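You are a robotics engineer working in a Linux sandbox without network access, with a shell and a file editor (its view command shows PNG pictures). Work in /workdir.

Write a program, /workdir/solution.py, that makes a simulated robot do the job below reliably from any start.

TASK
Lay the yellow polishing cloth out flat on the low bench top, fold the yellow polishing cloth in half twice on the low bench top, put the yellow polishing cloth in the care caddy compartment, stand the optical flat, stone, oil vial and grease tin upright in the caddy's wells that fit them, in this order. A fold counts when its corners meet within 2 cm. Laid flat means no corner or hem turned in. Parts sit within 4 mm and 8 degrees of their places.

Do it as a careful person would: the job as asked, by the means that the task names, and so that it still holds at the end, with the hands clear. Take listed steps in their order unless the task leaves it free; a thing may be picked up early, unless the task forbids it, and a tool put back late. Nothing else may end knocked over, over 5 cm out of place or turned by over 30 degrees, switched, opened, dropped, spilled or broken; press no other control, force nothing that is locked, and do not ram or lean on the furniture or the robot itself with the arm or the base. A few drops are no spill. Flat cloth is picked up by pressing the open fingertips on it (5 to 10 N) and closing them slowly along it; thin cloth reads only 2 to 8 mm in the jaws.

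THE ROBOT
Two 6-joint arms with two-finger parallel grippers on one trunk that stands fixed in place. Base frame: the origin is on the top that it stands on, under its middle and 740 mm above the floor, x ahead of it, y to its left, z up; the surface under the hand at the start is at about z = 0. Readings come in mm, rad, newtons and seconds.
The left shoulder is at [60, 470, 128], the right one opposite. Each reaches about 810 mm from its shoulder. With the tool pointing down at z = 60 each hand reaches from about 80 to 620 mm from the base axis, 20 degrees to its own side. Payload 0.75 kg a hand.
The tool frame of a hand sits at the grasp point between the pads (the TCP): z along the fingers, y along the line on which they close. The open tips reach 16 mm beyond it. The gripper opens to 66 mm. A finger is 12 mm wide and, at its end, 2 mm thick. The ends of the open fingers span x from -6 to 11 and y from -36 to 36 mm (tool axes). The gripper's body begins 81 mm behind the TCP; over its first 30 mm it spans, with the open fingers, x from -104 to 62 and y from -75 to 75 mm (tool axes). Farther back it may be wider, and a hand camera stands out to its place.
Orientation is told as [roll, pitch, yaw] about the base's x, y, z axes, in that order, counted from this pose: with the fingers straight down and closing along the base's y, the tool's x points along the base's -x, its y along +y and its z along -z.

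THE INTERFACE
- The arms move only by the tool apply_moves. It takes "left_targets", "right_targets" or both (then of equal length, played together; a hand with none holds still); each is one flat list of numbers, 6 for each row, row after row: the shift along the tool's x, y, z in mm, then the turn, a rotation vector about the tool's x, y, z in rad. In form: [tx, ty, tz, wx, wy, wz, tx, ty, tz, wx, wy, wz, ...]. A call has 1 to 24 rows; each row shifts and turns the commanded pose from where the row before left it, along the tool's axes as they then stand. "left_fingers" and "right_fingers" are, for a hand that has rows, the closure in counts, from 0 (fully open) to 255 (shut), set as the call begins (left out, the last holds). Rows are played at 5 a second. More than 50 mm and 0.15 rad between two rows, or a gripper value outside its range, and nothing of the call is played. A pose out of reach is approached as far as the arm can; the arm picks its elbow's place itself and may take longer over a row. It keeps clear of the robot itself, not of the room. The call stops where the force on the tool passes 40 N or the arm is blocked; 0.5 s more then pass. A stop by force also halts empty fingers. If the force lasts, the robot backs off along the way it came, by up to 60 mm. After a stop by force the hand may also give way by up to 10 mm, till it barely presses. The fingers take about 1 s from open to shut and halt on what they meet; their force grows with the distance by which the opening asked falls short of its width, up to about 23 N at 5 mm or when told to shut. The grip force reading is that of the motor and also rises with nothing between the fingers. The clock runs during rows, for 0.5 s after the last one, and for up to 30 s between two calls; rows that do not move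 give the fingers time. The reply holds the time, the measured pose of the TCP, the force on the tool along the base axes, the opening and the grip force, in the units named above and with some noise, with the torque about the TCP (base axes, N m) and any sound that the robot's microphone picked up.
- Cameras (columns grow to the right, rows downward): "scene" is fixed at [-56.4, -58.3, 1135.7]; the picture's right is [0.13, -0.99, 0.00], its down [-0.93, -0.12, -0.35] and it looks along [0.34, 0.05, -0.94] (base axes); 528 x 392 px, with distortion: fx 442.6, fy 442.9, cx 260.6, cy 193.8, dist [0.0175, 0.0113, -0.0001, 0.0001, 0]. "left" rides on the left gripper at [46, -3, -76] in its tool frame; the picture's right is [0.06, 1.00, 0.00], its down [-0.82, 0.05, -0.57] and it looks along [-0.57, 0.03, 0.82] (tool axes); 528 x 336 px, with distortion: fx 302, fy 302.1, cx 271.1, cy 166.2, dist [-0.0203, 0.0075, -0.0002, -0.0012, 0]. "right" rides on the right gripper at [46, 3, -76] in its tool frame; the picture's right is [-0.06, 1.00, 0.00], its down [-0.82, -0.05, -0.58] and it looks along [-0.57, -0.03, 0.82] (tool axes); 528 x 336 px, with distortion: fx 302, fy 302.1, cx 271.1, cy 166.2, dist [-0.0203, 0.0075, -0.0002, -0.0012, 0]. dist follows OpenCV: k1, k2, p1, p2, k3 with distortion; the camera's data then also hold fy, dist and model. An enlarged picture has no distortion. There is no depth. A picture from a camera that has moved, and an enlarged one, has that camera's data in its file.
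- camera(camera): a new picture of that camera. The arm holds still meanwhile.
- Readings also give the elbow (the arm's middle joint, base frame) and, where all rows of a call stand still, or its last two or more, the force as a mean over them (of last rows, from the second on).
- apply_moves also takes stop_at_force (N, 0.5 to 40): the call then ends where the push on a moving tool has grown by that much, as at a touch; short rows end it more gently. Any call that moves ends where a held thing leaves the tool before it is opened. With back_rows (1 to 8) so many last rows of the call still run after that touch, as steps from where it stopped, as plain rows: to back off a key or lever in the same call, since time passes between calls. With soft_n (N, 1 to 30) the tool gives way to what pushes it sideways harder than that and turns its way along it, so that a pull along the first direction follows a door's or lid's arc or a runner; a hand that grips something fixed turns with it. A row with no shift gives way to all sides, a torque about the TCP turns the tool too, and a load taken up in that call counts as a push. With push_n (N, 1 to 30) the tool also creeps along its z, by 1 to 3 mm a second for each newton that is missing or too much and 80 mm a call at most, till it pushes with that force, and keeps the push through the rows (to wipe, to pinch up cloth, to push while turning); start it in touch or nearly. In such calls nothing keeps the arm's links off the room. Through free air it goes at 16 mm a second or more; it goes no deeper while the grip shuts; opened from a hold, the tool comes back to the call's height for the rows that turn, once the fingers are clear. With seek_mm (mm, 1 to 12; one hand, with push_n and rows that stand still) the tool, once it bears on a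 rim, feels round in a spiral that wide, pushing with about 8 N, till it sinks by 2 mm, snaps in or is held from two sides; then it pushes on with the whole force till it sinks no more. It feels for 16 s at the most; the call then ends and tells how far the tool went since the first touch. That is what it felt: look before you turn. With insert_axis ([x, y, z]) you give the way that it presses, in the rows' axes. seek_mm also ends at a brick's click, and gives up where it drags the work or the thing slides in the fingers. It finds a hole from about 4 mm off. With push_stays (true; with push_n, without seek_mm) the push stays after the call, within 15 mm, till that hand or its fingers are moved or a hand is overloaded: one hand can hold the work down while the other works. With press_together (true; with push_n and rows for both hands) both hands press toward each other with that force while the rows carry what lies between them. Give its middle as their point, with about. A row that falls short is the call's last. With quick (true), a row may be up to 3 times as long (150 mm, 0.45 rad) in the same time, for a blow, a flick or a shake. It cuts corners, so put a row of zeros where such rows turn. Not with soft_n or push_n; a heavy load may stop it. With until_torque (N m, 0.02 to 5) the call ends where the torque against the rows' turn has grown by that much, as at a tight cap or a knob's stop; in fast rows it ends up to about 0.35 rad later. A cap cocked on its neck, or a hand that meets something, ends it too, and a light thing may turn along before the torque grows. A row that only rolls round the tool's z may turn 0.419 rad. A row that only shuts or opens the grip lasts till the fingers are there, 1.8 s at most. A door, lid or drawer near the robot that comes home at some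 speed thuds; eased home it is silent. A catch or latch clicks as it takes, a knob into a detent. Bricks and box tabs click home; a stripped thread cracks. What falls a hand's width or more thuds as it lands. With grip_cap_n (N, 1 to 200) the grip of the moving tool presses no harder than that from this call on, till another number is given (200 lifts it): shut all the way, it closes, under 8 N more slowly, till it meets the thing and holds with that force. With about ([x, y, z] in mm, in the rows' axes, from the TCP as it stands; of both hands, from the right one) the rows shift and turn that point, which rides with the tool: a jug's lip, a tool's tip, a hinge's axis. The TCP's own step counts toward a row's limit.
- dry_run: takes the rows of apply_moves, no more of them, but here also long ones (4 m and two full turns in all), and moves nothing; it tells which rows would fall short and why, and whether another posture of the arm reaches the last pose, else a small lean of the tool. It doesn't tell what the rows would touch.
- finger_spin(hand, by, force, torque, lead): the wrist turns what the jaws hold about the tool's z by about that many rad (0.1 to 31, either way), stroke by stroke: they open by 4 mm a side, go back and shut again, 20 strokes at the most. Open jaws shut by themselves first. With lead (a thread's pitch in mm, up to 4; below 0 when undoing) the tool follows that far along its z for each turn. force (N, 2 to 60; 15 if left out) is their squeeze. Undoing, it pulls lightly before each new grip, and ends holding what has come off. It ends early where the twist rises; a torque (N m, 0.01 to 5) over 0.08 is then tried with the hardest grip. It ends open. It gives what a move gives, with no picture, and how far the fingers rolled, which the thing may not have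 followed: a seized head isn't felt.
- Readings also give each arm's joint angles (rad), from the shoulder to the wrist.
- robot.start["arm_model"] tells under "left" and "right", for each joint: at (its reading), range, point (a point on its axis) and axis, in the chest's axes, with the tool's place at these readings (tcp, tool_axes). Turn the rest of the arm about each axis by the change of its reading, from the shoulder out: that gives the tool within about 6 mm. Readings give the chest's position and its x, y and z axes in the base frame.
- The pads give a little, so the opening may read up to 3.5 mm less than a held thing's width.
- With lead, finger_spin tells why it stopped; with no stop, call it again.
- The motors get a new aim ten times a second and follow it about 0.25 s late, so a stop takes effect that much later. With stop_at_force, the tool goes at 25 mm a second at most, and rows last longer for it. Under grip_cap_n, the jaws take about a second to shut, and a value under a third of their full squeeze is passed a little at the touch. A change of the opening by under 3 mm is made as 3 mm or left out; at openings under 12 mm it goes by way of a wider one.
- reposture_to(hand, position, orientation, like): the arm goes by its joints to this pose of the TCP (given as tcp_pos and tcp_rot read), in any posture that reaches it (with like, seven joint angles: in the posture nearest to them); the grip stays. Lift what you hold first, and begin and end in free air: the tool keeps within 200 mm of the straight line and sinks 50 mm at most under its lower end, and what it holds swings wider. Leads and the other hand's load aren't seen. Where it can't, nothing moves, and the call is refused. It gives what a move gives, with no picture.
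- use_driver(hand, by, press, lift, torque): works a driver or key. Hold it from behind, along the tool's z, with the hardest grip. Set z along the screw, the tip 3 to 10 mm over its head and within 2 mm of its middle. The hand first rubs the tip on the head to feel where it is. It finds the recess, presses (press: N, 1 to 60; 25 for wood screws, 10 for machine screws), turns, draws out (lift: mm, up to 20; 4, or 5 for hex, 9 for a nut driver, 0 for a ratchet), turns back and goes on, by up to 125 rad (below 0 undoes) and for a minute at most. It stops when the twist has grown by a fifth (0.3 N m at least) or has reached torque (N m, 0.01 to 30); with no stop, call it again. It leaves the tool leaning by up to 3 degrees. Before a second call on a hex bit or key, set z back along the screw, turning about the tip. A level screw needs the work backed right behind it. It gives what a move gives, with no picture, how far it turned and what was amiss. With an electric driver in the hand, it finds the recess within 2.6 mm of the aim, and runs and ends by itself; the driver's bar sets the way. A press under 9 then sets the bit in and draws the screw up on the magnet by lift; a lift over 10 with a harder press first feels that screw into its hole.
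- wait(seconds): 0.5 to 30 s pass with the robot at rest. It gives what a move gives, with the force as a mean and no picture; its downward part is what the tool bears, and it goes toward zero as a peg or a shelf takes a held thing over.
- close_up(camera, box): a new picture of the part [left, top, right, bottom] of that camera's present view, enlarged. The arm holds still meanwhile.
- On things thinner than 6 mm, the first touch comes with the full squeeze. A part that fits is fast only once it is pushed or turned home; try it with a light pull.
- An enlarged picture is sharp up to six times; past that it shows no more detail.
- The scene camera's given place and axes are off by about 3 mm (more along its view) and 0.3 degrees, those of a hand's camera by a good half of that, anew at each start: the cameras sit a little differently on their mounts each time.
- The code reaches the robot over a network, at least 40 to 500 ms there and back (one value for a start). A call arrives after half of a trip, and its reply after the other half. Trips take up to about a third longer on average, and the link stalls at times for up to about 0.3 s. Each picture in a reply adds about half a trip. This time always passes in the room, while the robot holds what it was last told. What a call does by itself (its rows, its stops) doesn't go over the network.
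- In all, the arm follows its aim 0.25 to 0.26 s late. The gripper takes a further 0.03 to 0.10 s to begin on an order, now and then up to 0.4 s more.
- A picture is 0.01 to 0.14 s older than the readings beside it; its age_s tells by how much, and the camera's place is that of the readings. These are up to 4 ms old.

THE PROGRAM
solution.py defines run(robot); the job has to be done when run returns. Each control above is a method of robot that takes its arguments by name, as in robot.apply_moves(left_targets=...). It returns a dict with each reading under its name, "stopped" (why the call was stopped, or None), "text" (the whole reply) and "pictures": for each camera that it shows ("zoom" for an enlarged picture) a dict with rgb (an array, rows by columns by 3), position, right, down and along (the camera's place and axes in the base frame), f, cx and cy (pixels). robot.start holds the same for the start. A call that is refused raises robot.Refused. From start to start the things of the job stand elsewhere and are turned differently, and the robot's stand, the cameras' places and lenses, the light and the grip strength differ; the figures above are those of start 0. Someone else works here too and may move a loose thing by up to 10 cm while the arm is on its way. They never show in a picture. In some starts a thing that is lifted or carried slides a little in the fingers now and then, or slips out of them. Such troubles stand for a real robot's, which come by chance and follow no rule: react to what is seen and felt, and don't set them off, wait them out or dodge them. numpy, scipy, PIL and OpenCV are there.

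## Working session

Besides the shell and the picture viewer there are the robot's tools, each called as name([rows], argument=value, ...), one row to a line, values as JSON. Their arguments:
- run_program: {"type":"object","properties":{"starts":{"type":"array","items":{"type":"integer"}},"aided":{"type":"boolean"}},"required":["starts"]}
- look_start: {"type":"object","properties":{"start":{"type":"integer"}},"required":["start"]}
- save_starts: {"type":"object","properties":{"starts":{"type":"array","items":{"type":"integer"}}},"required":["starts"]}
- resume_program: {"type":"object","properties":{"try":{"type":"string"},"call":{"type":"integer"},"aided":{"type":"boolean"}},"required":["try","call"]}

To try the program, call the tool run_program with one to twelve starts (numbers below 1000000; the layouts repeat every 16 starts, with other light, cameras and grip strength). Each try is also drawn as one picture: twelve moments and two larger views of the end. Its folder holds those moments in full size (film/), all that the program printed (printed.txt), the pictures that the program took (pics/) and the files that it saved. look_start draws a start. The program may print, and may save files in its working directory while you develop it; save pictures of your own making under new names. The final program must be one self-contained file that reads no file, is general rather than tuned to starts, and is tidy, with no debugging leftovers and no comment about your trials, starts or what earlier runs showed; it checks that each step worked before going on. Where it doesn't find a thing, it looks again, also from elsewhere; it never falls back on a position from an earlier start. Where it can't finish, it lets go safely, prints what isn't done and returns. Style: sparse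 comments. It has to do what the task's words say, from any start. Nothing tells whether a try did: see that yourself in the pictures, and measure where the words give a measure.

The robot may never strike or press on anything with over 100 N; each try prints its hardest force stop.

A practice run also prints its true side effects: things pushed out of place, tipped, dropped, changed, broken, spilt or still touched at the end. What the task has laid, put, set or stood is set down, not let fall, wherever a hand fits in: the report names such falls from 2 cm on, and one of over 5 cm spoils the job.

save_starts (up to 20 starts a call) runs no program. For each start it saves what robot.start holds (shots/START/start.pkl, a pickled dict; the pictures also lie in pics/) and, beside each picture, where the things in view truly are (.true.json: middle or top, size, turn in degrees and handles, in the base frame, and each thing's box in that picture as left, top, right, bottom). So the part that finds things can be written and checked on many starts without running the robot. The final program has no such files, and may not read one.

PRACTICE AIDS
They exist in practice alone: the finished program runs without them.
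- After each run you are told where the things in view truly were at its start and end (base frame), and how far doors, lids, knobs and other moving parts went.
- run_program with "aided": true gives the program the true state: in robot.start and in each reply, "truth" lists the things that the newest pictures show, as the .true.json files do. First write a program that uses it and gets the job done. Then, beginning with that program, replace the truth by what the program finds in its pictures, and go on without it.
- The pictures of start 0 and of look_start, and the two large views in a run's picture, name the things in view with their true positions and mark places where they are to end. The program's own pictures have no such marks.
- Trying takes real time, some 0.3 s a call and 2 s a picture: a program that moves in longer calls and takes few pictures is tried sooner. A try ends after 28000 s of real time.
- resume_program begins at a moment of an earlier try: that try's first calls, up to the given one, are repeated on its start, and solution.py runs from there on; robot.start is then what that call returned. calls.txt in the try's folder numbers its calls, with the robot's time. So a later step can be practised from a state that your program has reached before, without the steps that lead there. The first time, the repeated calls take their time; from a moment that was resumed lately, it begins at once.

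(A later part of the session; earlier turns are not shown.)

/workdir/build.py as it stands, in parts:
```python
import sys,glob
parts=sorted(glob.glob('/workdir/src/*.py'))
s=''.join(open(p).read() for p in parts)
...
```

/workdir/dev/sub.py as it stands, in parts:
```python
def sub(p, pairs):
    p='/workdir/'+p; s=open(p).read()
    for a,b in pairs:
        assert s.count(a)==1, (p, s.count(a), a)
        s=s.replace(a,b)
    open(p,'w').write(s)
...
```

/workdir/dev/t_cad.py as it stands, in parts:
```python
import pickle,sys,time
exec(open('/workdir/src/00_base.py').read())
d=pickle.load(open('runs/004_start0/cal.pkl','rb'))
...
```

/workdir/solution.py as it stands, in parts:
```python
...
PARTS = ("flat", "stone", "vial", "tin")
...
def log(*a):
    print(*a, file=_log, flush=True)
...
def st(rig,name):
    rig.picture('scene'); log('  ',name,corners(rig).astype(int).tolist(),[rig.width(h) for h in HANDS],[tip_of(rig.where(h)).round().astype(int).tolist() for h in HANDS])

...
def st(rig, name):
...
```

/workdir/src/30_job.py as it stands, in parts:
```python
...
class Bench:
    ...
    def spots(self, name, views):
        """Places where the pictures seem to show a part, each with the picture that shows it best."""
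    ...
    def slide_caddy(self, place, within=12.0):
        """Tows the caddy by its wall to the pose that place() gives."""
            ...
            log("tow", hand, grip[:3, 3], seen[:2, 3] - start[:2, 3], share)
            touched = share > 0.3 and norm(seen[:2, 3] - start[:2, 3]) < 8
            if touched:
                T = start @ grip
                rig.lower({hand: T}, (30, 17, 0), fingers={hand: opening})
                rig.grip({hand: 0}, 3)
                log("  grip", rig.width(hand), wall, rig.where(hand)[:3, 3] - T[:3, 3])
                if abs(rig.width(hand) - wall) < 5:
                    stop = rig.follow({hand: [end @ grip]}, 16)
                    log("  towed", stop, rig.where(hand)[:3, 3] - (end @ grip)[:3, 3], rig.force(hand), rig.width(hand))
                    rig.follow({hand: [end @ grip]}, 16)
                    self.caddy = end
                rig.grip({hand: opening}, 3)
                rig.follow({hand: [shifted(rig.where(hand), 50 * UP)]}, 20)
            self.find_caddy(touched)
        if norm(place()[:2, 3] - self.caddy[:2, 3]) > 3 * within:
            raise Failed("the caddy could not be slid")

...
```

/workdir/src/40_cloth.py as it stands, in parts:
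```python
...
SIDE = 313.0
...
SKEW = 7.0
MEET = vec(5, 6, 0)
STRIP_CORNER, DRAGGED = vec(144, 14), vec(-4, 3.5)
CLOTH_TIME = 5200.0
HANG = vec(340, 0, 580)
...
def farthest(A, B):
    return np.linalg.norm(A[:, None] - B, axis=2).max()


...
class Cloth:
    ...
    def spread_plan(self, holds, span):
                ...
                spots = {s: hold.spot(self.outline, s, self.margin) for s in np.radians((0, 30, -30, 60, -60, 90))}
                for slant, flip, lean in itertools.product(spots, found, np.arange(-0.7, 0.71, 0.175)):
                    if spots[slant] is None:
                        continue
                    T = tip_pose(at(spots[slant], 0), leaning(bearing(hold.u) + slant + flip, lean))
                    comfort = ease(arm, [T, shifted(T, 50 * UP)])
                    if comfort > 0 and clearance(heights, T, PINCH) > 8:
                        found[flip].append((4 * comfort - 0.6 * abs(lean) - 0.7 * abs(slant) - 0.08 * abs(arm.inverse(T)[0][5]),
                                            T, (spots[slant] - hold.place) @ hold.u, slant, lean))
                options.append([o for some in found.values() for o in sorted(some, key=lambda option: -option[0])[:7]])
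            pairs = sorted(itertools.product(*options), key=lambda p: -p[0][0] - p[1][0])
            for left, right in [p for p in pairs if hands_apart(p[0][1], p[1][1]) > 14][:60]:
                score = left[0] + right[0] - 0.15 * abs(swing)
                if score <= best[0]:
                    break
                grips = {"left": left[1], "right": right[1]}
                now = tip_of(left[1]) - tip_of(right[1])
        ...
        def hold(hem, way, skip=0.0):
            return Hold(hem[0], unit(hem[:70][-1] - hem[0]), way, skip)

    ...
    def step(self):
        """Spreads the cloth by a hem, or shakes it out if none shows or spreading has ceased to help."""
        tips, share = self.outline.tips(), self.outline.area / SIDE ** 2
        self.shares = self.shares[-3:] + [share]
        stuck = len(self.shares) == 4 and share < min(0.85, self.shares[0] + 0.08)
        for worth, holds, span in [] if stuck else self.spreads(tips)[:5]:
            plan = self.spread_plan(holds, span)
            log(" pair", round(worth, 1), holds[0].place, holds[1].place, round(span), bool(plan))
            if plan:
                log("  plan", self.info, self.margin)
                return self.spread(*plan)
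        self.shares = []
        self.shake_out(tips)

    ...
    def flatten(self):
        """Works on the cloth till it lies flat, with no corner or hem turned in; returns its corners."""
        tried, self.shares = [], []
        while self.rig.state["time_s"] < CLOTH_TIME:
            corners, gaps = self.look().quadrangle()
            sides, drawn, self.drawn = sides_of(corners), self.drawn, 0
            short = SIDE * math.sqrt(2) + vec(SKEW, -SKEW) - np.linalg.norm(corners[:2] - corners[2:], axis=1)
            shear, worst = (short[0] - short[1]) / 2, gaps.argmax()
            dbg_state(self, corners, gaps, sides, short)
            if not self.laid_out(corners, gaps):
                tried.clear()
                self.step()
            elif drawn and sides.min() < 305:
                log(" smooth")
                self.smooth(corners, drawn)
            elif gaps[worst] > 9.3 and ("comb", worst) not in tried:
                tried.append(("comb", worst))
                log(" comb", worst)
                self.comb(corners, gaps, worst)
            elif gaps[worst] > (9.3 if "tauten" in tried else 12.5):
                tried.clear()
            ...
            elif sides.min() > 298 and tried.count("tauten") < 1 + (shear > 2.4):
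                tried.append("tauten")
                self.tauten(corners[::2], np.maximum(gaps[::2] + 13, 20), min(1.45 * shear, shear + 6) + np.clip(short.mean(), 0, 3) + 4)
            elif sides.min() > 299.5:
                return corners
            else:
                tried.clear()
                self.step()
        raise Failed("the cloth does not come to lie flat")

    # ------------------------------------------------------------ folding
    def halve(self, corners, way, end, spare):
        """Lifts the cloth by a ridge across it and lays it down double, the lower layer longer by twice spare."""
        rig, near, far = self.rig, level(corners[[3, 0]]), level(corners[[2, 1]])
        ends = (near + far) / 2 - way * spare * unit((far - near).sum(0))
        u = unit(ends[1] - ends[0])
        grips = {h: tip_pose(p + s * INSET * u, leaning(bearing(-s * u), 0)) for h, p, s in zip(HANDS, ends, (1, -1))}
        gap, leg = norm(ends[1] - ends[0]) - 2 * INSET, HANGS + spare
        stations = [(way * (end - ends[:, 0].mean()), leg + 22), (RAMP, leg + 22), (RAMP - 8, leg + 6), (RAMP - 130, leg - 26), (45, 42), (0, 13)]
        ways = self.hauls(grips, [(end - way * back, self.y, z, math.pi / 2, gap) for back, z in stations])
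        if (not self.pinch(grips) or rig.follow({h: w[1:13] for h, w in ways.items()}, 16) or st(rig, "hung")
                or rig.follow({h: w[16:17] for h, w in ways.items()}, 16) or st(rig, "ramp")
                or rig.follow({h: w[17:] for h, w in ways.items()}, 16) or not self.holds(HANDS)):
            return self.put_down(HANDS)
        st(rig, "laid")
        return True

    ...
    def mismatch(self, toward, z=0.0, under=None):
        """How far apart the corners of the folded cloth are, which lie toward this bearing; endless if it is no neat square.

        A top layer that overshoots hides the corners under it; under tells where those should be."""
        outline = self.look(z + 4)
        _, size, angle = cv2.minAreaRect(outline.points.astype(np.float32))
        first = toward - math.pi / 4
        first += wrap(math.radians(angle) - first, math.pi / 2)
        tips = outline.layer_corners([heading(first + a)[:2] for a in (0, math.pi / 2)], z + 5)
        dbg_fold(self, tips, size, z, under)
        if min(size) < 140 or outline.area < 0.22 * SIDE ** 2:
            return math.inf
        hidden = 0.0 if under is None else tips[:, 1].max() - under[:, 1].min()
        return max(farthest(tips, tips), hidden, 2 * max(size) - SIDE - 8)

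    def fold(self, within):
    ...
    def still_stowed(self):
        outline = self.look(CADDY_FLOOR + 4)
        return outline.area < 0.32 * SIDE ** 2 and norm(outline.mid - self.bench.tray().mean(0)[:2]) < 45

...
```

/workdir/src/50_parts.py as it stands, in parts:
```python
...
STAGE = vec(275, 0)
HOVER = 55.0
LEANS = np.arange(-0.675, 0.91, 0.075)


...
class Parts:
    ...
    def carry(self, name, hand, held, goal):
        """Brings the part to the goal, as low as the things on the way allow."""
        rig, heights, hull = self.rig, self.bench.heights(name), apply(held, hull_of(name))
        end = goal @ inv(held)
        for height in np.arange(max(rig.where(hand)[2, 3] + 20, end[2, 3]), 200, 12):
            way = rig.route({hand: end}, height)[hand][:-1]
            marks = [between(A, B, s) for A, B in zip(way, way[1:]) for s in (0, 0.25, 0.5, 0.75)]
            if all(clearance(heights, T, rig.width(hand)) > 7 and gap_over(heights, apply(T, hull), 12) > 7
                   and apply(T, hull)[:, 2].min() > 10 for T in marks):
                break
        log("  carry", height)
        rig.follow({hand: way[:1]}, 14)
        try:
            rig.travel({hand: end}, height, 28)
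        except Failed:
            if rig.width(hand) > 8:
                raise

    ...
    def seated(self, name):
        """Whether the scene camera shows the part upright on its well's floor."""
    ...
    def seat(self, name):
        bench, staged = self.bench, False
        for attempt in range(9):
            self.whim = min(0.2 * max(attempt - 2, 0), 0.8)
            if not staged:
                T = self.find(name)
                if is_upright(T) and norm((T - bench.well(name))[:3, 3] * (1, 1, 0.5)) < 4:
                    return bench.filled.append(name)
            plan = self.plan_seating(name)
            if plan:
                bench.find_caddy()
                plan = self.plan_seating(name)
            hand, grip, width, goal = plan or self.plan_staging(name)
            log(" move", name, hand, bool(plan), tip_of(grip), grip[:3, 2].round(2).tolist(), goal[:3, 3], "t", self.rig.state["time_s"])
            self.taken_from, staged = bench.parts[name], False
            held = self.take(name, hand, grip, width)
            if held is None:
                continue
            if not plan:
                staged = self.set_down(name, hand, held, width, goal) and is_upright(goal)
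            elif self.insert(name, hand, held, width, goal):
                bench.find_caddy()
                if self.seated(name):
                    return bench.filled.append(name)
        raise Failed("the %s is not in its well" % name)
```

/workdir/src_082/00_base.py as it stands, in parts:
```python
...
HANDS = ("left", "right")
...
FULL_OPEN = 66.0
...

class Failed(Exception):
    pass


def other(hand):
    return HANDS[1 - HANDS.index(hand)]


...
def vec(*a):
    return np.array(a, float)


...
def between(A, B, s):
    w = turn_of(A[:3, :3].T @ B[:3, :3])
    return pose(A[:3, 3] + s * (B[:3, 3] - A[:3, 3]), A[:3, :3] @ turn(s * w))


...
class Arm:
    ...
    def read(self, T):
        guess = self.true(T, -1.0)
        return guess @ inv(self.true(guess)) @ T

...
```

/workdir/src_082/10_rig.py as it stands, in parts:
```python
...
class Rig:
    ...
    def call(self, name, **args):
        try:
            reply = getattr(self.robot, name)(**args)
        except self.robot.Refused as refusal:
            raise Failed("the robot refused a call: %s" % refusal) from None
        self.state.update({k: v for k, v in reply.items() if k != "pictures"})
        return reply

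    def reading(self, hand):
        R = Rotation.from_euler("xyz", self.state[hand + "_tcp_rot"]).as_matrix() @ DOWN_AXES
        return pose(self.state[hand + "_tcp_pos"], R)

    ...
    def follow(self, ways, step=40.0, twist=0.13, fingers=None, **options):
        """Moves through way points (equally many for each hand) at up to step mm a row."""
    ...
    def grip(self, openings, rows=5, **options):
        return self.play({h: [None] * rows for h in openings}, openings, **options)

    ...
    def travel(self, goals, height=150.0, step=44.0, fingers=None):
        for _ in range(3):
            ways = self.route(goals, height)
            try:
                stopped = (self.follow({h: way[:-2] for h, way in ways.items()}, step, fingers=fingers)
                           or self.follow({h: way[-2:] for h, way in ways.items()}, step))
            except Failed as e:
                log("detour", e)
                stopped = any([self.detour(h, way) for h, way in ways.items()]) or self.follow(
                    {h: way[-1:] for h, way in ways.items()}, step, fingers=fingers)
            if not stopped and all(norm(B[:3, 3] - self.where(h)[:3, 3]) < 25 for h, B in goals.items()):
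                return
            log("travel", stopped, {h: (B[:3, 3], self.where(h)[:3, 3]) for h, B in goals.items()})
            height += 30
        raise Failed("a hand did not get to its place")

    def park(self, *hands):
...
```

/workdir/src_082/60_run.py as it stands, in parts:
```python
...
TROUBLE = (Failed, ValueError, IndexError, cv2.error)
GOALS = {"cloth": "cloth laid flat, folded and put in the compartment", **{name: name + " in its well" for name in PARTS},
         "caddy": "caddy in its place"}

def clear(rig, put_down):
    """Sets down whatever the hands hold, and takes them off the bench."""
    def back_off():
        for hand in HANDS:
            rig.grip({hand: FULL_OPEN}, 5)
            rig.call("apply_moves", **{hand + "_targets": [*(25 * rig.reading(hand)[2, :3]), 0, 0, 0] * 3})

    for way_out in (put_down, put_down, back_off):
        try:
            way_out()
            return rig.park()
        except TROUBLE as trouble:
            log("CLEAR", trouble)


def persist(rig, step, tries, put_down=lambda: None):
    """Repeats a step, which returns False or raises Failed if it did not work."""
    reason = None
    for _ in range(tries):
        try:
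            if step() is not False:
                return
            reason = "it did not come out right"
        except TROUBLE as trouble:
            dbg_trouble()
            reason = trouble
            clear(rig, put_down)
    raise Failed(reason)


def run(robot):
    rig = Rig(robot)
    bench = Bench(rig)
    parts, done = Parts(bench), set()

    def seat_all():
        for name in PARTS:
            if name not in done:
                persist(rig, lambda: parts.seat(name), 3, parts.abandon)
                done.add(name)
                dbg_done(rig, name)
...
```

```bash
cd /workdir; rm -rf src_084; cp -r src src_084; cat src/20_see.py src/25_parts.py
```

```text
# ---------------------------------------------------------------- finding things

BENCH = Grid((0, -760), (720, 640), 4.0)
CADDY_HALF = vec(115, 150)
CADDY_TOP, CADDY_FLOOR = 22.0, 5.0
TRAY_MID, TRAY_HALF = vec(0, -35), 108.4
WELLS = {"flat": (vec(-84.1, 112), 23.3), "stone": (vec(-21.3, 112), vec(10.5, 26.5)),
         "vial": (vec(30.5, 112), 15.3), "tin": (vec(88.4, 112), 19.3)}


def white_of(view):
    """The bench top's colour in this picture."""
    top = BENCH.warp(view, view.rgb)[20:140, 70:320].reshape(-1, 3).astype(float)
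    top = top[top.min(1) > 40]
    top = top[np.ptp(top, axis=1) < 0.3 * top.mean(1)]
    if len(top) < 30:
        return np.full(3, 200.0)
    return np.median(top[top.mean(1) >= np.percentile(top.mean(1), 40)], axis=0)


def hsv_of(view):
    return cv2.split(cv2.cvtColor((view.rgb / view.white).astype(np.float32), cv2.COLOR_RGB2HSV))


def yellow_in(view):
    hue, sat, val = hsv_of(view)
    return (hue >= 35) & (hue < 66) & (sat > 0.42) & (val > 0.16)


def rectangle(mid, half):
    return np.asarray(mid, float) + np.array([[-1, -1], [1, -1], [1, 1], [-1, 1]]) * half


def circle(mid, radius, count=32):
    a = np.linspace(0, 2 * math.pi, count, endpoint=False)
    return np.asarray(mid, float) + radius * np.c_[np.cos(a), np.sin(a)]


def level(P, z=0.0):
    P = np.asarray(P, float)
    return np.concatenate([P[..., :2], np.full(P.shape[:-1] + (1,), z)], -1)


def flat_pose(x, y, yaw, z=0.0):
    return pose(vec(x, y, z), turn([0, 0, yaw]))


def yaw_of(T):
    return bearing(T[:3, 0])


def along_outline(polygon, spacing=6.0, skip=3.0):
    """Points on a counter-clockwise polygon's sides, and the sides' outward normals."""
    points, normals = [], []
    for a, b in zip(polygon, np.roll(polygon, -1, 0)):
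        d, length = unit(b - a), norm(b - a)
        marks = np.linspace(skip, length - skip, max(2, int(length / spacing))) if length > 3 * skip else [length / 2]
        points += [a + d * s for s in marks]
        normals += [(d[1], -d[0])] * len(marks)
    return np.array(points), np.array(normals)


def best_match(layers, reach, yaws):
    """The level pose at which painted patterns fit top views best; layers are (top view, paint(grid, pose))."""
    n = math.ceil(reach / BENCH.cell)
    patch = Grid(-np.full(2, n * BENCH.cell), np.full(2, (n + 0.5) * BENCH.cell), BENCH.cell)
    best = (-np.inf, None)
    for yaw in yaws:
        T = flat_pose(0, 0, yaw)
        score = sum(cv2.filter2D(top, -1, paint(patch, T).astype(np.float32), borderType=cv2.BORDER_CONSTANT)
                    for top, paint in layers)
        _, most, _, cell = cv2.minMaxLoc(score)
        if most > best[0]:
            best = (most, flat_pose(*BENCH.to_world(cell), yaw))
    return best[0] * BENCH.cell ** 2, best[1]


def edge_offsets(view, uv, normals, reach, darker=False):
    """How far (px) along each normal the strongest edge lies, and how strong it is."""
    steps = np.arange(-reach - 1, reach + 1.01, 0.5)
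    path = (uv[:, None] + normals[:, None] * steps[:, None]).astype(np.float32)
    profile = np.sqrt(cv2.remap(view.rgb.astype(np.float32, copy=False), path[..., 0], path[..., 1], cv2.INTER_LINEAR))
    slope = ndimage.gaussian_filter1d(profile, 1.6, axis=1, order=1)
    strength = (np.maximum(-slope.sum(2), 0) / 1.7 if darker else np.linalg.norm(slope, axis=2))[:, 1:-1]
    steps = steps[1:-1]
    i = np.argmax(strength * np.exp(-0.5 * (steps / reach) ** 2), axis=1).clip(1, len(steps) - 2)
    a, b, c = (strength[np.arange(len(i)), i + k] for k in (-1, 0, 1))
    inside = ((path > 1) & (path < [view.w - 2, view.h - 2])).all((1, 2))
    peak = (b >= a) & (b >= c) & inside
    return steps[i] + 0.25 * ((a - c) / np.minimum(a - 2 * b + c, -1e-6)).clip(-2, 2), b * peak


def fit_edges(views, edges, x, spread, reaches, darker=False):
    """Moves the parameters x till edges(x, view) -> (points, tangents, shifts by x) lie on the pictures' edges.

    Returns them with the share of points that found their edge."""
    start, x, share = np.array(x, float), np.array(x, float), 0.0
    for reach in reaches:
        rows, misses, total = [], [], 0
        for view in views:
            P, N, shift = edges(x, view)
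            uv = view.project(P)
            keep = view.shows(uv) & ((P - view.eye) @ view.T[:3, 2] > 20)
            if keep.sum() < 4:
                continue
            P, N, shift, uv = P[keep], N[keep], shift[keep], uv[keep]
            tangent = view.project(P + N) - uv
            n = tangent[:, ::-1] * [1, -1] / np.linalg.norm(tangent, axis=1, keepdims=True).clip(1e-6)
            scale = np.median(view.K[0, 0] / ((P - view.eye) @ view.T[:3, 2]))
            offset, strength = edge_offsets(view, uv, n, max(2.0, reach * scale), darker)
            slopes = np.stack([((view.project(P + 0.01 * shift[:, k]) - uv) * n).sum(1) / 0.01
                               for k in range(len(x))], 1)
            good = strength > 0.12
            rows.append(slopes[good] / scale)
            misses.append(offset[good] / scale)
            total += len(P)
        if not rows or sum(map(len, misses)) < 8:
            return x, 0.0
        A, y, step = np.vstack(rows), np.concatenate(misses), np.zeros(len(x))
        for _ in range(6):
            w = 4 / (1 + ((y - A @ step) / max(0.4, reach / 4)) ** 2)
            step = np.linalg.solve(A.T @ (A * w[:, None]) + np.diag(1 / np.square(spread)),
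                                   A.T @ (w * y) + (start - x) / np.square(spread))
        x += step
        share = (abs(y - A @ step) < 0.8).sum() / total
    return x, share


def well_outline(name):
    mid, size = WELLS[name]
    return rectangle(mid, size) if name == "stone" else circle(mid, size, 40)


def paint_caddy(grid, T, wood):
    place = lambda polygon: apply(T, level(polygon))
    holes = grid.fill(place(rectangle(TRAY_MID, TRAY_HALF)))
    wells = sum(grid.fill(place(well_outline(name))) for name in WELLS)
    top = grid.fill(place(rectangle((0, 0), CADDY_HALF))) - 1.0 * holes - wells
    around = grid.fill(place(rectangle((0, 0), CADDY_HALF + 16))) - top - holes - wells
    return 2 * top - 0.4 * holes - 2 * wells if wood else holes + 2 * wells - top - around


def guess_caddy(view, expected=None):
    """The caddy's rough pose. Near where it is expected, a part of it is enough."""
    hue, sat, val = hsv_of(view)
    wood = ((hue > 8) & (hue < 35) & (val > 0.5)) * np.clip((sat - 0.05) / 0.1, 0, 1)
    lining = np.maximum(((hue > 66) & (hue < 190) & (val < 0.65)) * np.clip((sat - 0.04) / 0.08, 0, 1), yellow_in(view))
    near, yaws, enough = True, np.radians(np.arange(0, 360, 4)), 40000
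    if expected is not None:
        near = BENCH.fill(apply(expected, level(rectangle((0, 0), CADDY_HALF + 40))))
        yaws, enough = yaw_of(expected) + np.radians(np.arange(-20, 21, 2)), 8000
    layers = [(BENCH.warp(view, image.astype(np.float32), CADDY_TOP) * near, lambda g, T, w=image is wood: paint_caddy(g, T, w))
              for image in (wood, lining)]
    score, T = best_match(layers, 215, yaws)
    return T if score > enough else None


def fit_caddy(views, T, filled=(), reaches=(9, 6, 3, 2, 1.5), stretch=1e-4):
    """Fits the caddy to the rims of its empty hollows and its far sides; returns its pose, the fit's share and its scale."""
    hollows = [rectangle(TRAY_MID, TRAY_HALF)] + [well_outline(name) for name in WELLS if name not in filled]
    rims, normals = (np.vstack(a) for a in zip(*(along_outline(hollow, 4.0, 2.0) for hollow in hollows)))
    sides, outward = along_outline(rectangle((0, 0), CADDY_HALF), 4.0, 10.0)

    def edges(x, view):
        M = flat_pose(*x[:3])
        far = ((apply(inv(M), view.eye)[:2] - sides) * outward).sum(1) < 0
        P, N = (level(np.vstack(a)) @ M[:3, :3].T for a in ((rims, sides[far]), (normals, outward[far])))
        return (x[3] * P + at(x, CADDY_TOP), np.cross(UP, N),
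                np.stack([P * 0 + (1, 0, 0), P * 0 + (0, 1, 0), np.cross(UP, P), P], 1))

    x, share = fit_edges(views, edges, [*T[:2, 3], yaw_of(T), 1.0], (10, 10, 0.1, stretch), reaches, darker=True)
    return flat_pose(*x[:3]), share, x[3]


class Outline:
    """The cloth's outline on the bench."""

    def __init__(self, view, z=2.0):
        self.view, self.grid = view, Grid((-40, -760), (740, 640), 1.0)
        yellow = self.grid.warp(view, yellow_in(view).astype(np.float32), z) > 0.5
        mask = cv2.morphologyEx(yellow.astype(np.uint8), cv2.MORPH_CLOSE, disc(2))
        contours = cv2.findContours(mask, cv2.RETR_EXTERNAL, cv2.CHAIN_APPROX_NONE)[0]
        contour = max(contours, key=cv2.contourArea, default=None)
        self.area = 0.0 if contour is None else cv2.contourArea(contour)
        if self.area < 500:
            return
        self.mask = cv2.drawContours(np.zeros_like(mask), [contour], 0, 1, -1)
        P = ndimage.gaussian_filter1d(self.grid.to_world(contour[:, 0]), 1.0, axis=0, mode="wrap")
        P = np.vstack([P, P[:1]])[::1 if cv2.contourArea(P.astype(np.float32), True) > 0 else -1]
        run = np.r_[0, np.cumsum(np.linalg.norm(np.diff(P, axis=0), axis=1))]
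        self.points = np.c_[tuple(np.interp(np.arange(0, run[-1]), run, P[:, k]) for k in (0, 1))]
        self.mid = self.grid.to_world(np.argwhere(self.mask).mean(0)[::-1])

    def covers(self, P):
        return self.grid.sample(self.mask, P) > 0.5

    def angles(self, near, far):
        """The inner angle at each point, between the stretches from near to far mm on either side."""
        a, b = (np.roll(self.points, k * far, 0) - np.roll(self.points, k * near, 0) for k in (-1, 1))
        return (np.arctan2(b[:, 1], b[:, 0]) - np.arctan2(a[:, 1], a[:, 0])) % (2 * math.pi), a, b

    def lying_flat(self):
        """Where the outline casts no shade, as a hem on the bench does not and a fold does."""
        along = np.roll(self.points, -4, 0) - np.roll(self.points, 4, 0)
        out = along[:, ::-1] * [1, -1] / np.linalg.norm(along, axis=1, keepdims=True).clip(1e-6)
        grey = (self.grid.warp(self.view, self.view.rgb) / self.view.white).mean(2).astype(np.float32)
        near = np.median([self.grid.sample(grey, self.points + out * d) for d in (4, 5, 6, 7)], axis=0)
        gap = cv2.distanceTransform(1 - self.mask, cv2.DIST_L2, 3)
        bare = ((gap > 16) & (gap < 50) & (grey > 0.7)).astype(np.float32)
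        bench = cv2.blur(grey * bare, (81, 81)) / (cv2.blur(bare, (81, 81)) + 1e-6)
        shade = 1 - near / self.grid.sample(bench, self.points).clip(0.5)
        return np.clip((0.14 - ndimage.median_filter(shade, 15, mode="wrap")) / 0.08, 0, 1)

    def hem(self, i, way, flat, wobble=5.0):
        """The stretch of outline that runs straight and flat from point i."""
        order = (i + way * np.arange(min(len(self.points) // 2, 335))) % len(self.points)
        P, flat, end = self.points[order], flat[order], 30
        for k in range(30, len(P), 3):
            d = unit(P[k] - P[0])
            if abs((P[:k] - P[0]) @ [d[1], -d[0]]).max() > wobble + 0.025 * k:
                break
            if flat[:k].mean() > 0.6 and (flat[k - 20:k].mean() > 0.5 or k > 270):
                end = k
        return P[:end]

    def tips(self):
        """The outline's convex corners, with how much (0 to 1) each looks like one of the cloth's own."""
        close, wide = self.angles(0, 9)[0], self.angles(0, 24)[0]
        sides, a, _ = self.angles(5, 30)
        bend, flat, found = close + wide, self.lying_flat(), []
        for i in np.flatnonzero((bend == ndimage.minimum_filter1d(bend, 41, mode="wrap")) & (wide < 2.5)):
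            lying = [flat[(i + way * np.arange(4, 34)) % len(flat)].mean() for way in (1, -1)]
            doubt = 2.5 * abs(sides[i] - math.pi / 2) + 3.3 * max(close[i], 1.5) - 0.9 * min(lying) - 2.1 * max(lying)
            own = 1 / (1 + math.exp(doubt - 5.5))
            found.append({"at": self.points[i], "angle": sides[i], "own": own,
                          "inward": turn([0, 0, sides[i] / 2])[:2, :2] @ unit(a[i]),
                          "hems": {way: self.hem(i, way, flat) for way in (1, -1)}})
        return found

    def apex(self, way=0):
        """If the cloth lies doubled along a diagonal, the index of the point where its other two corners are.

        Of a blunt apex, way picks the end from which the outline is to be followed."""
        P = self.points
        a, b = P[4 * np.array(np.unravel_index(np.linalg.norm(P[::4, None] - P[::4], axis=2).argmax(), (len(P[::4]),) * 2))]
        along = unit(b - a)
        height = (P - a) @ [along[1], -along[0]]
        side = np.sign(height[abs(height).argmax()])
        if norm(b - a) < 340 or (side * height).max() < 110 or (side * height).min() < -70:
            return None
        return (side * (height + 0.5 * way * (P - a) @ along)).argmax()

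    def quadrangle(self):
        """Where the outline's four sides meet, counter-clockwise from the near right, and how far the cloth stays from there."""
        box = cv2.boxPoints(cv2.minAreaRect(self.points.astype(np.float32))).astype(float)
        lines = []
        for a, b in zip(box, np.roll(box, -1, 0)):
            d, length = unit(b - a), norm(b - a)
            s, off = (self.points - a) @ d, abs((self.points - a) @ [d[1], -d[0]])
            side = self.points[(s > 0.15 * length) & (s < 0.85 * length) & (off < 30)]
            line = cv2.fitLine(side.astype(np.float32), cv2.DIST_HUBER, 1.0, 0.01, 0.001).ravel() if len(side) > 20 else (*d, *a)
            lines.append(np.cross([line[2], line[3], 1.0], [line[2] + line[0], line[3] + line[1], 1.0]))
        meet = np.cross(np.roll(lines, 1, 0), lines)
        corners = meet[:, :2] / np.where(abs(meet[:, 2:]) > 0.1, meet[:, 2:], 0.1)
        corners = np.array(sorted(corners, key=lambda corner: bearing(corner - self.mid)))
        return corners, np.linalg.norm(self.points - corners[:, None], axis=2).min(1)

    def layer_corners(self, sides, z):
        """The corners that show where a folded cloth's hems end in these directions: the top layer's, and any that stick out."""
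        light = np.log(self.grid.warp(self.view, self.view.rgb, z)[..., :2].sum(2) + 1.0) - 0.3 * (self.mask == 0)
        reach = self.points @ np.transpose(sides)
        outermost, lines = (reach @ [[1, 3], [3, 1]]).argmax(0), []
        corner = np.linalg.solve(sides, reach[outermost].max(0))
        along, offsets, slopes = np.arange(8.0, 70.0), np.arange(-8.0, 44.0, 0.5), np.arange(-0.24, 0.25, 0.02)
        for u, n in (sides, sides[::-1]):
            P = corner - along[:, None] * u - (offsets[:, None, None] + slopes[:, None] * (along - 40))[..., None] * n
            shade = self.grid.sample(light, P - 1.2 * n) - self.grid.sample(light, P + 1.2 * n)
            shade = np.minimum(np.median(shade, 2), 0.15 * np.tanh(shade / 0.15).mean(2))
            best = shade.max(1)
            i = np.flatnonzero((best == ndimage.maximum_filter1d(best, 11)) & (best >= min(0.045, best.max())))[-1]
            lines.append(np.cross(*level(P[i, shade[i].argmax(), [0, -1]], 1.0)))
        top, bend = np.cross(*lines), self.angles(0, 5)[0]
        sharp = (bend == ndimage.minimum_filter1d(bend, 11, mode="wrap")) & (bend < 2.3)
        sharp[outermost] = True
        return np.vstack([top[:2] / top[2], self.points[sharp & (np.linalg.norm(self.points - corner, axis=1) < 70)]])

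    def hold_near(self, tip, toward, span):
        """Where fingers span mm apart, closing across the direction toward, find cloth near this tip."""
        side, offsets = vec(-toward[1], toward[0]), np.arange(-90.0, 91.0)
        for inset in range(20, 80, 2):
            line = tip + inset * toward + offsets[:, None] * side
            room = ndimage.minimum_filter1d(self.covers(line).astype(np.uint8), int(span) + 4) > 0
            room &= abs(offsets) < span / 2
            if room.any():
                return line[room][np.argmin(abs(offsets[room]))]
        return tip + 40 * toward


def low_rays(view, near):
    """Rays to the lowest tips of the hanging cloth, the lowest first; near is a point about under it."""
    mask = cv2.morphologyEx(yellow_in(view).astype(np.uint8), cv2.MORPH_OPEN, np.ones((2, 2), np.uint8))
    contours = cv2.findContours(mask, cv2.RETR_EXTERNAL, cv2.CHAIN_APPROX_NONE)[0]
    uv = max(contours, key=cv2.contourArea, default=np.zeros((0, 1, 2)))[:, 0].astype(float)
    if len(uv) < 120:
        return []
    rays, ahead = view.rays(ndimage.gaussian_filter1d(uv, 1.5, axis=0, mode="wrap")), unit(at(near - view.eye, 0))
    P = view.eye + rays * ((near - view.eye) @ ahead / (rays @ ahead))[:, None]
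    z = P[:, 2]
    low = np.flatnonzero((z == ndimage.minimum_filter1d(z, 41, mode="wrap")) & (z < z.min() + 45))
    return [(view.eye, P[i]) for i in low[np.argsort(z[low])]]


def crossing(a, b):
    """Where two rays, each given by two points, pass closest, and by how much they miss."""
    u, v = unit(a[1] - a[0]), unit(b[1] - b[0])
    s, t = np.linalg.lstsq(np.c_[u, -v], b[0] - a[0], rcond=None)[0]
    p, q = a[0] + s * u, b[0] + t * v
    return (p + q) / 2, norm(p - q)


# ---------------------------------------------------------------- finding the parts

PARTS = ("flat", "stone", "vial", "tin")
HALF = {"flat": vec(22, 22, 16), "stone": vec(9, 25, 17), "vial": vec(14, 14, 36), "tin": vec(18, 18, 18)}
BOARD_HALF = vec(130, 40, 9)
# Coloured bands: colour, radius, lower and upper end, and whether each end's face shows that colour.
BANDS = {"flat": [("dark", 21.4, -15.4, 15.4, True, True)], "stone": [("red", None, -17.0, 17.0, True, True)],
         "vial": [("blue", 13.8, -14.5, 9.8, False, False), ("yellow", 8.5, 20.8, 35.3, False, True)],
         "tin": [("green", 18.0, -2.0, 17.0, False, True)]}
SLIDE, SLIDE_AND_TILT = np.eye(6)[[0, 1, 5]], np.eye(6)


def tint(view, colour):
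    """How much (0 to 1) each pixel has of this colour."""
    r, g, b = cv2.split(cv2.GaussianBlur((view.rgb / view.white).astype(np.float32), (0, 0), 0.6))
    value, lo, hi = {"red": (np.minimum(r - g, r - 2 * g + b) / (r + 0.05), 0.1, 0.36),
                     "green": ((g - np.maximum(r, b)) / (g + 0.05), 0.06, 0.33),
                     "blue": ((b - np.maximum(r, g)) / (b + 0.05), 0.12, 0.42),
                     "yellow": ((np.minimum(r, g) - b) / (r + 0.05), 0.18, 0.52),
                     "dark": (-np.log((r + g + b) / 3 + 0.02), 0.25, 2.0)}[colour]
    return np.clip((value - lo) / (hi - lo), 0, 1)


def layers_of(name, views):
    """One picture for each view and band, bright where the band's colour is."""
    layers = []
    for view in views:
        for band in BANDS[name]:
            layer = copy.copy(view)
            layer.band, layer.tint, layer.rgb_seen = band, tint(view, band[0]), view.rgb
            layer.rgb = np.dstack([255 * layer.tint ** 2] * 3)
            layers.append(layer)
    return layers


def rim_of(name, band, eye):
    """Points, tangents and outward directions of a band's outline as seen from eye, in the part's frame."""
    _, radius, low, high, *faces = band
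    pieces, marks = [], np.linspace(0.1, 0.9, 7)[:, None]
    if radius is None:
        half = HALF[name] - 0.4
        for k, (s, t) in ((k, st) for k in range(3) for st in ((1, 1), (1, -1), (-1, 1), (-1, -1))):
            run, a, b = np.roll(np.eye(3), -k, 0) * [[1], [s], [t]]
            if (eye @ a > half @ abs(a)) != (eye @ b > half @ abs(b)):
                pieces.append(((a + b + run * (2 * marks - 1)) * half, run, a + b))
    else:
        toward, spread = bearing(eye), math.acos(min(1.0, radius / max(norm(eye[:2]), 1e-6)))
        for s in (-1, 1) if spread > 0.3 else ():
            out = heading(toward + s * spread)
            pieces.append((radius * out + UP * (low + (high - low) * marks), UP, out))
        for z, sign, coloured in zip((low, high), (-1, 1), faces):
            behind = coloured and sign * (eye[2] - z) > 0
            a = np.linspace(-0.93, 0.93, 14) * (math.pi - spread if behind else spread) + toward + math.pi * behind
            out = np.c_[np.cos(a), np.sin(a), 0 * a]
            pieces.append((radius * out + z * UP, np.cross(UP, out), out if behind else sign * UP))
    P, D, out = (np.vstack([np.broadcast_to(piece[k], piece[0].shape) for piece in pieces]) for k in range(3))
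    return P, D * np.where((np.cross(D, out) * (eye - P)).sum(1) > 0, 1, -1)[:, None]


def contrasts(name, layers, T, shifts, reach):
    """How well (0 to 1) the part's outline follows its colour's edges, at this pose moved by each shift."""
    total, count = 0.0, 0
    for layer in layers:
        P, D = rim_of(name, layer.band, apply(inv(T), layer.eye))
        P, D = apply(T, P), D @ T[:3, :3].T
        uv = layer.project(P)
        keep = layer.shows(uv) & (P[:, 2] > layer.floor)
        if keep.any():
            n = (layer.project(P + D) - uv)[keep, ::-1] * [1, -1]
            n *= max(1.5, reach * layer.scale(T[:3, 3])) / np.linalg.norm(n, axis=1, keepdims=True).clip(1e-6)
            moves = layer.project(T[:3, 3] + shifts) - layer.project(T[:3, 3])
            inner, outer = (cv2.remap(layer.tint, (uv[keep] + s * n + moves[:, None]).astype(np.float32), None,
                                      cv2.INTER_LINEAR, borderMode=cv2.BORDER_REPLICATE) for s in (-1, 1))
            total = total + np.clip((inner - outer) / (0.17 if name == "flat" else 0.6), -0.5, 1).sum(1)
            count += keep.sum()
    return np.zeros(len(shifts)) + total / max(count, 30 if layers[0].floor < 0 else 14)


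def contrast(name, layers, T):
    return contrasts(name, layers, T, np.zeros((1, 3)), 1.2)[0]


def refine(name, layers, T, reaches, free):
    """Fits the part's pose; the rows of free are the shifts and turns that it may make."""
    def moved(x):
        x = x @ free
        return pose(T[:3, 3] + x[:3], turn(x[3:]) @ T[:3, :3])

    def edges(x, layer):
        M = moved(x)
        P, D = rim_of(name, layer.band, apply(inv(M), layer.eye))
        keep = apply(M, P)[:, 2] > layer.floor
        P = P[keep] @ M[:3, :3].T
        return P + M[:3, 3], D[keep] @ M[:3, :3].T, free[:, :3] + np.cross(free[:, 3:], P[:, None])

    return moved(fit_edges(layers, edges, np.zeros(len(free)), abs(free) @ [15, 15, 15, 0.5, 0.5, 0.5], reaches, darker=True)[0])


def blob_score(name, layers, P):
    """How much the pictures show a patch of the part's colour and size, clear of its surround, at these points."""
    total, seen = 0.0, 0.0
    for layer in layers:
        size = {"dark": 20.0, "red": 19.0, "green": 16.0, "blue": 14.0, "yellow": 9.0}[layer.band[0]] * layer.scale(P.mean(0))
        image = layer.tint
        if name == "flat":
            glare = (layer.rgb_seen > np.minimum(1.1 * layer.white, 235)).all(2).astype(np.uint8)
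            image = np.maximum(np.clip(1.75 * image - 0.2, 0, 1), cv2.dilate(cv2.morphologyEx(glare, cv2.MORPH_OPEN, disc(size / 5)), disc(size / 6)))
        image = cv2.GaussianBlur(image, (0, 0), 0.4 * size)
        uv = layer.project(P)
        samples = [ndimage.map_coordinates(image, (uv + d).T[::-1], order=1, mode="nearest")
                   for d in np.vstack([(0, 0), circle((0, 0), 2.1 * size, 10)])]
        ring = np.sort(samples[1:], axis=0)
        weight = layer.shows(uv) * (0.4 if layer.band[0] == "yellow" else 1.0)
        total, seen = total + weight * (samples[0] - (ring[-3] + ring.mean(0)) / 2), seen + weight
    return total / np.maximum(seen, 0.75 * np.max(seen) + 1e-6)


def hull_of(name):
    half = HALF[name]
    rim = rectangle((0, 0), half[:2]) if name == "stone" else circle((0, 0), half[0], 16)
    return np.vstack([level(rim, -half[2]), level(rim, half[2])])


def height_of(name, R):
    """How far the part reaches below its middle when turned so."""
    if name == "stone":
        return abs(R[2]) @ HALF[name]
    return HALF[name][0] * norm(R[2, :2]) + HALF[name][2] * abs(R[2, 2])


def postures(name):
    """Ways in which the part may rest squarely, and ways in which it may lean."""
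    def spun(tilts, count, full=math.pi):
        return [turn([0, 0, full * k / count]) @ turn(np.radians([*t, 0])) for t in tilts for k in range(count)]

    if name == "stone":
        return spun([(0, 0), (0, 90), (90, 0)], 18), spun([(0, 45), (0, -45), (40, 0), (-40, 0)], 6)
    if name == "flat":
        return spun([(0, 0)], 1) + spun([(0, 90)], 18), spun([(0, 30), (0, 60)], 10, 2 * math.pi)
    return (spun([(0, 0), (0, 180)], 1) + spun([(0, 90)], 36, 2 * math.pi),
            spun([(0, 35), (0, 65), (0, 120)], 10, 2 * math.pi))


def fit_part(name, views, near, floors=(0.0, 2 * BOARD_HALF[2])):
    """The pose of the part that the first view shows about at near, and how well it fits all the views."""
    layers, ray = layers_of(name, views), near - views[0].eye
    band = UP * sum(BANDS[name][0][2:4]) / 2
    shifts = level(Grid((-18, -18), (19, 19), 1.5).points().reshape(-1, 2))
    resting, leaning_ways = postures(name)
    kinds = [([(R, floor + height_of(name, R)) for R in resting for floor in floors], SLIDE, 0.1)]
    if len(views) > 1:
        kinds.append(([(R, z) for R in leaning_ways for z in (22.0, 28.0, 34.0)], SLIDE_AND_TILT, 0.0))
    fits = []
    for ways, free, bonus in kinds:
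        trials = []
        for R, z in ways:
            T = pose(near - R @ band + (z + (R @ band)[2] - near[2]) * ray / ray[2], R)
            scores = contrasts(name, layers, T, shifts, 2.0)
            trials.append((scores.max(), shifted(T, shifts[scores.argmax()])))
        for _, T in sorted(trials, key=lambda trial: -trial[0])[:5]:
            T = refine(name, layers, T, (2.5, 2, 1.5) if free is SLIDE else (5, 4, 3, 2, 1.5), free)
            fits.append((contrast(name, layers, T), bonus, T))
    quality, _, T = max(fits, key=lambda fit: fit[0] + fit[1])
    return T, quality


def glass_up(views, T):
    """Above 0 if the flat's glass is at its upper end, below 0 if at the other, 0 if no picture tells."""
    votes = 0.0
    for view, end in ((v, e) for v in views for e in (1, -1)):
        facing = unit(view.eye - apply(T, 15.5 * end * UP)) @ T[:3, 2] * end
        rings = [view.project(apply(T, level(circle((0, 0), r, 24), 15.5 * end))) for r in (13.0, 19.6)]
        shown = view.shows(rings[0]) & view.shows(rings[1])
        if facing > 0.25 and shown.sum() >= 12:
            inner, rim = (ndimage.map_coordinates(view.rgb[..., 1] + 8.0, uv[shown].T[::-1], order=1) for uv in rings)
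            votes += end * facing * np.clip(np.median(np.log(inner / rim)) - 0.055, -0.05, 0.1)
    return votes


def spots_of(name, views, allowed, count=4):
    """The likeliest places of the part among the allowed cells of the bench, each with the view that shows it best."""
    P = level(BENCH.points()[allowed], 25.0)
    score, best = np.zeros(BENCH.shape), np.zeros((len(views), len(P)))
    for k, view in enumerate(views):
        shown = ((P - view.eye) @ view.T[:3, 2] > 60) & view.shows(view.project(P))
        if shown.any():
            best[k, shown] = blob_score(name, layers_of(name, [view]), P[shown])
    score[allowed] = best.max(0)
    peaks = np.flatnonzero(((score == ndimage.maximum_filter(score, 11)) & (score > 0.03))[allowed])
    return [(P[i], views[best[:, i].argmax()]) for i in peaks[np.argsort(-score[allowed][peaks])][:count]]


def paint_board(grid, T):
    inner, outer = (grid.fill(apply(T, level(rectangle((0, 0), BOARD_HALF[:2] + d)))) for d in (0, 24))
    return 2.0 * inner - outer


def guess_board(view):
    r, g, b = cv2.split(cv2.blur((view.rgb / view.white).astype(np.float32), (3, 3)))
    slate = ((b - r) / (g + 0.05) > 0.05) & (g > 0.42) & (g < 0.82)
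    top = BENCH.warp(view, slate.astype(np.float32) - 0.3 * (g > 0.82), 2 * BOARD_HALF[2]).astype(np.float32)
    top *= BENCH.points()[..., 0] > 40
    score, T = best_match([(top, paint_board)], 165, np.radians(np.arange(0, 180, 4)))
    return T if score > 8000 else None


def fit_board(views, T, reaches=(10, 6, 3, 2)):
    P, N = along_outline(rectangle((0, 0), BOARD_HALF[:2]), 4.0, 10.0)

    def edges(x, view):
        M = flat_pose(*x)
        out = level(N) @ M[:3, :3].T
        Q = apply(M, level(P))
        Q[:, 2] = 2 * BOARD_HALF[2] * (((view.eye - Q) * out).sum(1) < 0)
        return Q, np.cross(UP, out), np.stack([Q * 0 + (1, 0, 0), Q * 0 + (0, 1, 0), np.cross(UP, Q - M[:3, 3])], 1)

    x, share = fit_edges(views, edges, [*T[:2, 3], yaw_of(T)], (10, 10, 0.1), reaches, darker=True)
    return flat_pose(*x), share
```

```bash
cd /workdir/dev; cat > ed.py <<'E'
from sub import *
import re,glob
sub('src/00_base.py',[("class Failed(Exception):\n    pass\n","class Failed(Exception):\n    pass\n\n\nclass OutOfTime(Exception):\n    pass\n")])
sub('src/10_rig.py',[("    def reading(self, hand):","    def check_time(self, allowed):\n        if self.state[\"time_s\"] > allowed:\n            raise OutOfTime(\"the time allowed is used up\")\n\n    def reading(self, hand):"),
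("except Failed as e:\n                log(\"detour\", e)\n","except Failed:\n")])
sub('src/30_job.py',[("stop = rig.follow({hand: [end @ grip]}, 16)\n","rig.follow({hand: [end @ grip]}, 16)\n")])
sub('src/40_cloth.py',[("MEET = vec(5, 6, 0)","MEET = vec(0.5, 8, 0)"),("CLOTH_TIME = 5200.0","CLOTH_TIME = 2750.0"),
("share < min(0.85, self.shares[0] + 0.08)","share < self.shares[0] + (0.08 if share < 0.85 else 0.02)"),
("for worth, holds, span in [] if stuck","for _, holds, span in [] if stuck"),
("        while self.rig.state[\"time_s\"] < CLOTH_TIME:\n","        while True:\n            self.rig.check_time(CLOTH_TIME)\n"),
("        raise Failed(\"the cloth does not come to lie flat\")\n",""),
("                tried.clear()\n                log(\" turn over\", worst)\n","                tried, self.shares = [], []\n"),
(""" or st(rig, "hung")
                or rig.follow({h: w[16:17] for h, w in ways.items()}, 16) or st(rig, "ramp")
""","""
                or rig.follow({h: w[16:17] for h, w in ways.items()}, 16)
"""),
("(spots[slant] - hold.place) @ hold.u, slant, lean))","(spots[slant] - hold.place) @ hold.u))"),
("""        return max(farthest(tips, tips), hidden, 2 * max(size) - SIDE - 8)
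""","""        gap = max(farthest(tips, tips), hidden, 2 * max(size) - SIDE - 8)
        print("The cloth's corners lie about %.0f mm apart %s." % (gap, "in the compartment" if z else "on the bench"))
        return gap
"""),
])
sub('src/50_parts.py',[("HOVER = 55.0\n","HOVER = 55.0\nJOB_TIME = CLOTH_TIME + 600\n"),
("        for attempt in range(9):\n","        for attempt in range(9):\n            self.rig.check_time(JOB_TIME)\n")])
between('src/60_run.py','def clear(',None,'''def clear(rig, put_down):
    """Sets down whatever the hands hold, and takes them off the bench."""
    def back_off():
        for hand in HANDS:
            rig.grip({hand: FULL_OPEN}, 5)
            rig.call("apply_moves", **{hand + "_targets": [*(25 * rig.reading(hand)[2, :3]), 0, 0, 0] * 3})

    for way_out in (put_down, put_down, back_off):
        try:
            way_out()
            return rig.park()
        except TROUBLE as trouble:
            print("Trouble while clearing the bench:", trouble)


def persist(rig, step, tries, put_down=lambda: None):
    """Repeats a step, which returns False or raises Failed if it did not work."""
    reason = None
    for _ in range(tries):
        try:
            if step() is not False:
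                return
            reason = "it did not come out right"
        except TROUBLE as trouble:
            print("Trouble:", trouble)
            reason = trouble
            clear(rig, put_down)
    raise Failed(reason)


def run(robot):
    rig = Rig(robot)
    bench = Bench(rig)
    parts, done = Parts(bench), set()

    def seat_all():
        for name in PARTS:
            if name not in done:
                persist(rig, lambda: parts.seat(name), 3, parts.abandon)
                done.add(name)

    def bring_back():
        bench.slide_caddy(lambda: bench.home)
        done.add("caddy")
        if "cloth" in done and not cloth.still_stowed():
            done.discard("cloth")
        bench.filled = [name for name in bench.filled if parts.seated(name)]
        done.difference_update(set(PARTS) - set(bench.filled))

    try:
        persist(rig, bench.calibrate, 3)
        persist(rig, bench.survey, 3)
        cloth = Cloth(bench)
        try:
            persist(rig, cloth.put_away, 60, cloth.abandon)
            done.add("cloth")
            seat_all()
        finally:
            persist(rig, bring_back, 3)
        seat_all()
    except (Failed, OutOfTime) as failure:
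        print("Stopped:", failure)
    clear(rig, parts.abandon)
    undone = [words for key, words in GOALS.items() if key not in done]
    print("Not done: " + "; ".join(undone) if undone else "Done.")
''')
for p in glob.glob('/workdir/src/*.py'):
    L=[l for l in open(p).read().split('\n') if not re.match(r'\s*(log\(|dbg_\w+\(|st\(rig|self\.info = )',l)]
    open(p,'w').write('\n'.join(L))
E
python3 ed.py; cd ..; python3 build.py; diff -r src_084 src | grep '^[<>]' | grep -v "^< *\(log(\|dbg_\|st(rig\)" ; grep -n "log(\|dbg\|st(rig\|\.info" solution.py
cat > dev/unused.py <<'E'
import ast,re,builtins,symtable
s=open('/workdir/solution.py').read(); t=ast.parse(s)
names=[n.id for n in ast.walk(t) if isinstance(n,ast.Name) and isinstance(n.ctx,ast.Load)]
attrs=[n.attr for n in ast.walk(t) if isinstance(n,ast.Attribute) and isinstance(n.ctx,ast.Load)]
top=symtable.symtable(s,'s','exec'); G={x.get_name() for x in top.get_symbols() if x.is_assigned() or x.is_imported() or x.is_namespace()}
print('unused globals',[g for g in G if g not in names])
def walk(tb):
    for x in tb.get_symbols():
        if x.is_global() and x.get_name() not in G and not hasattr(builtins,x.get_name()): print('UNDEFINED',tb.get_name(),x.get_name())
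    for c in tb.get_children(): walk(c)
walk(top)
for c in ast.walk(t):
    if isinstance(c,ast.ClassDef):
        for f in c.body:
            if isinstance(f,ast.FunctionDef) and f.name not in attrs and f.name!='__init__': print('unused method',c.name,f.name)
    if isinstance(c,ast.FunctionDef):
        ld={n.id for n in ast.walk(c) if isinstance(n,ast.Name) and isinstance(n.ctx,ast.Load)}
        stv={n.id for n in ast.walk(c) if isinstance(n,ast.Name) and isinstance(n.ctx,ast.Store)}|{a.arg for a in c.args.args}
        u=stv-ld-{'_','self'}
        if u: print('unused in',c.name,u)
print('unread attrs',{n.attr for n in ast.walk(t) if isinstance(n,ast.Attribute) and isinstance(n.ctx,ast.Store)}-set(attrs))
print('long lines',[(i+1,len(l)) for i,l in enumerate(s.split('\n')) if len(l)>135])
E
python3 dev/unused.py; wc -l solution.py
```

```text
> class OutOfTime(Exception):
>     pass
> 
> 
>     def check_time(self, allowed):
>         if self.state["time_s"] > allowed:
>             raise OutOfTime("the time allowed is used up")
> 
<             except Failed as e:
>             except Failed:
<                     stop = rig.follow({hand: [end @ grip]}, 16)
>                     rig.follow({hand: [end @ grip]}, 16)
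< MEET = vec(5, 6, 0)
> MEET = vec(0.5, 8, 0)
< CLOTH_TIME = 5200.0
> CLOTH_TIME = 2750.0
<                                             T, (spots[slant] - hold.place) @ hold.u, slant, lean))
>                                             T, (spots[slant] - hold.place) @ hold.u))
<                     self.info = (np.degrees([left[3], right[3]]), np.array([left[4], right[4]]), way, np.degrees(swing).round())
<         stuck = len(self.shares) == 4 and share < min(0.85, self.shares[0] + 0.08)
<         for worth, holds, span in [] if stuck else self.spreads(tips)[:5]:
>         stuck = len(self.shares) == 4 and share < self.shares[0] + (0.08 if share < 0.85 else 0.02)
>         for _, holds, span in [] if stuck else self.spreads(tips)[:5]:
<         while self.rig.state["time_s"] < CLOTH_TIME:
>         while True:
>             self.rig.check_time(CLOTH_TIME)
<                 tried.clear()
>                 tried, self.shares = [], []
<         raise Failed("the cloth does not come to lie flat")
<         if (not self.pinch(grips) or rig.follow({h: w[1:13] for h, w in ways.items()}, 16) or st(rig, "hung")
<                 or rig.follow({h: w[16:17] for h, w in ways.items()}, 16) or st(rig, "ramp")
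>         if (not self.pinch(grips) or rig.follow({h: w[1:13] for h, w in ways.items()}, 16)
>                 or rig.follow({h: w[16:17] for h, w in ways.items()}, 16)
<         return max(farthest(tips, tips), hidden, 2 * max(size) - SIDE - 8)
>         gap = max(farthest(tips, tips), hidden, 2 * max(size) - SIDE - 8)
>         print("The cloth's corners lie about %.0f mm apart %s." % (gap, "in the compartment" if z else "on the bench"))
>         return gap
> JOB_TIME = CLOTH_TIME + 600
>             self.rig.check_time(JOB_TIME)
>             print("Trouble while clearing the bench:", trouble)
>             print("Trouble:", trouble)
<         if not cloth.still_stowed():
>         if "cloth" in done and not cloth.still_stowed():
<         persist(rig, cloth.put_away, 30, cloth.abandon)
<         done.add("cloth")
>             persist(rig, cloth.put_away, 60, cloth.abandon)
>             done.add("cloth")
<         persist(rig, rig.park, 2)
<     except Failed as failure:
>     except (Failed, OutOfTime) as failure:
>     clear(rig, parts.abandon)
196:        level = np.log(grey)
870:        light = np.log(self.grid.warp(self.view, self.view.rgb, z)[..., :2].sum(2) + 1.0) - 0.3 * (self.mask == 0)
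940:                     "dark": (-np.log((r + g + b) / 3 + 0.02), 0.25, 2.0)}[colour]
1096:            votes += end * facing * np.clip(np.median(np.log(inner / rim)) - 0.055, -0.05, 0.1)
2296:def persist(rig, step, tries, put_down=lambda: None):
2319:                persist(rig, lambda: parts.seat(name), 3, parts.abandon)
2331:        persist(rig, bench.calibrate, 3)
2332:        persist(rig, bench.survey, 3)
2335:            persist(rig, cloth.put_away, 60, cloth.abandon)
2339:            persist(rig, bring_back, 3)
unused globals []
unused method Rig force
unused in in_hand {'D'}
unread attrs set()
long lines [(1027, 150), (1812, 137), (1828, 146), (1986, 137), (2112, 142)]
2345 solution.py
```

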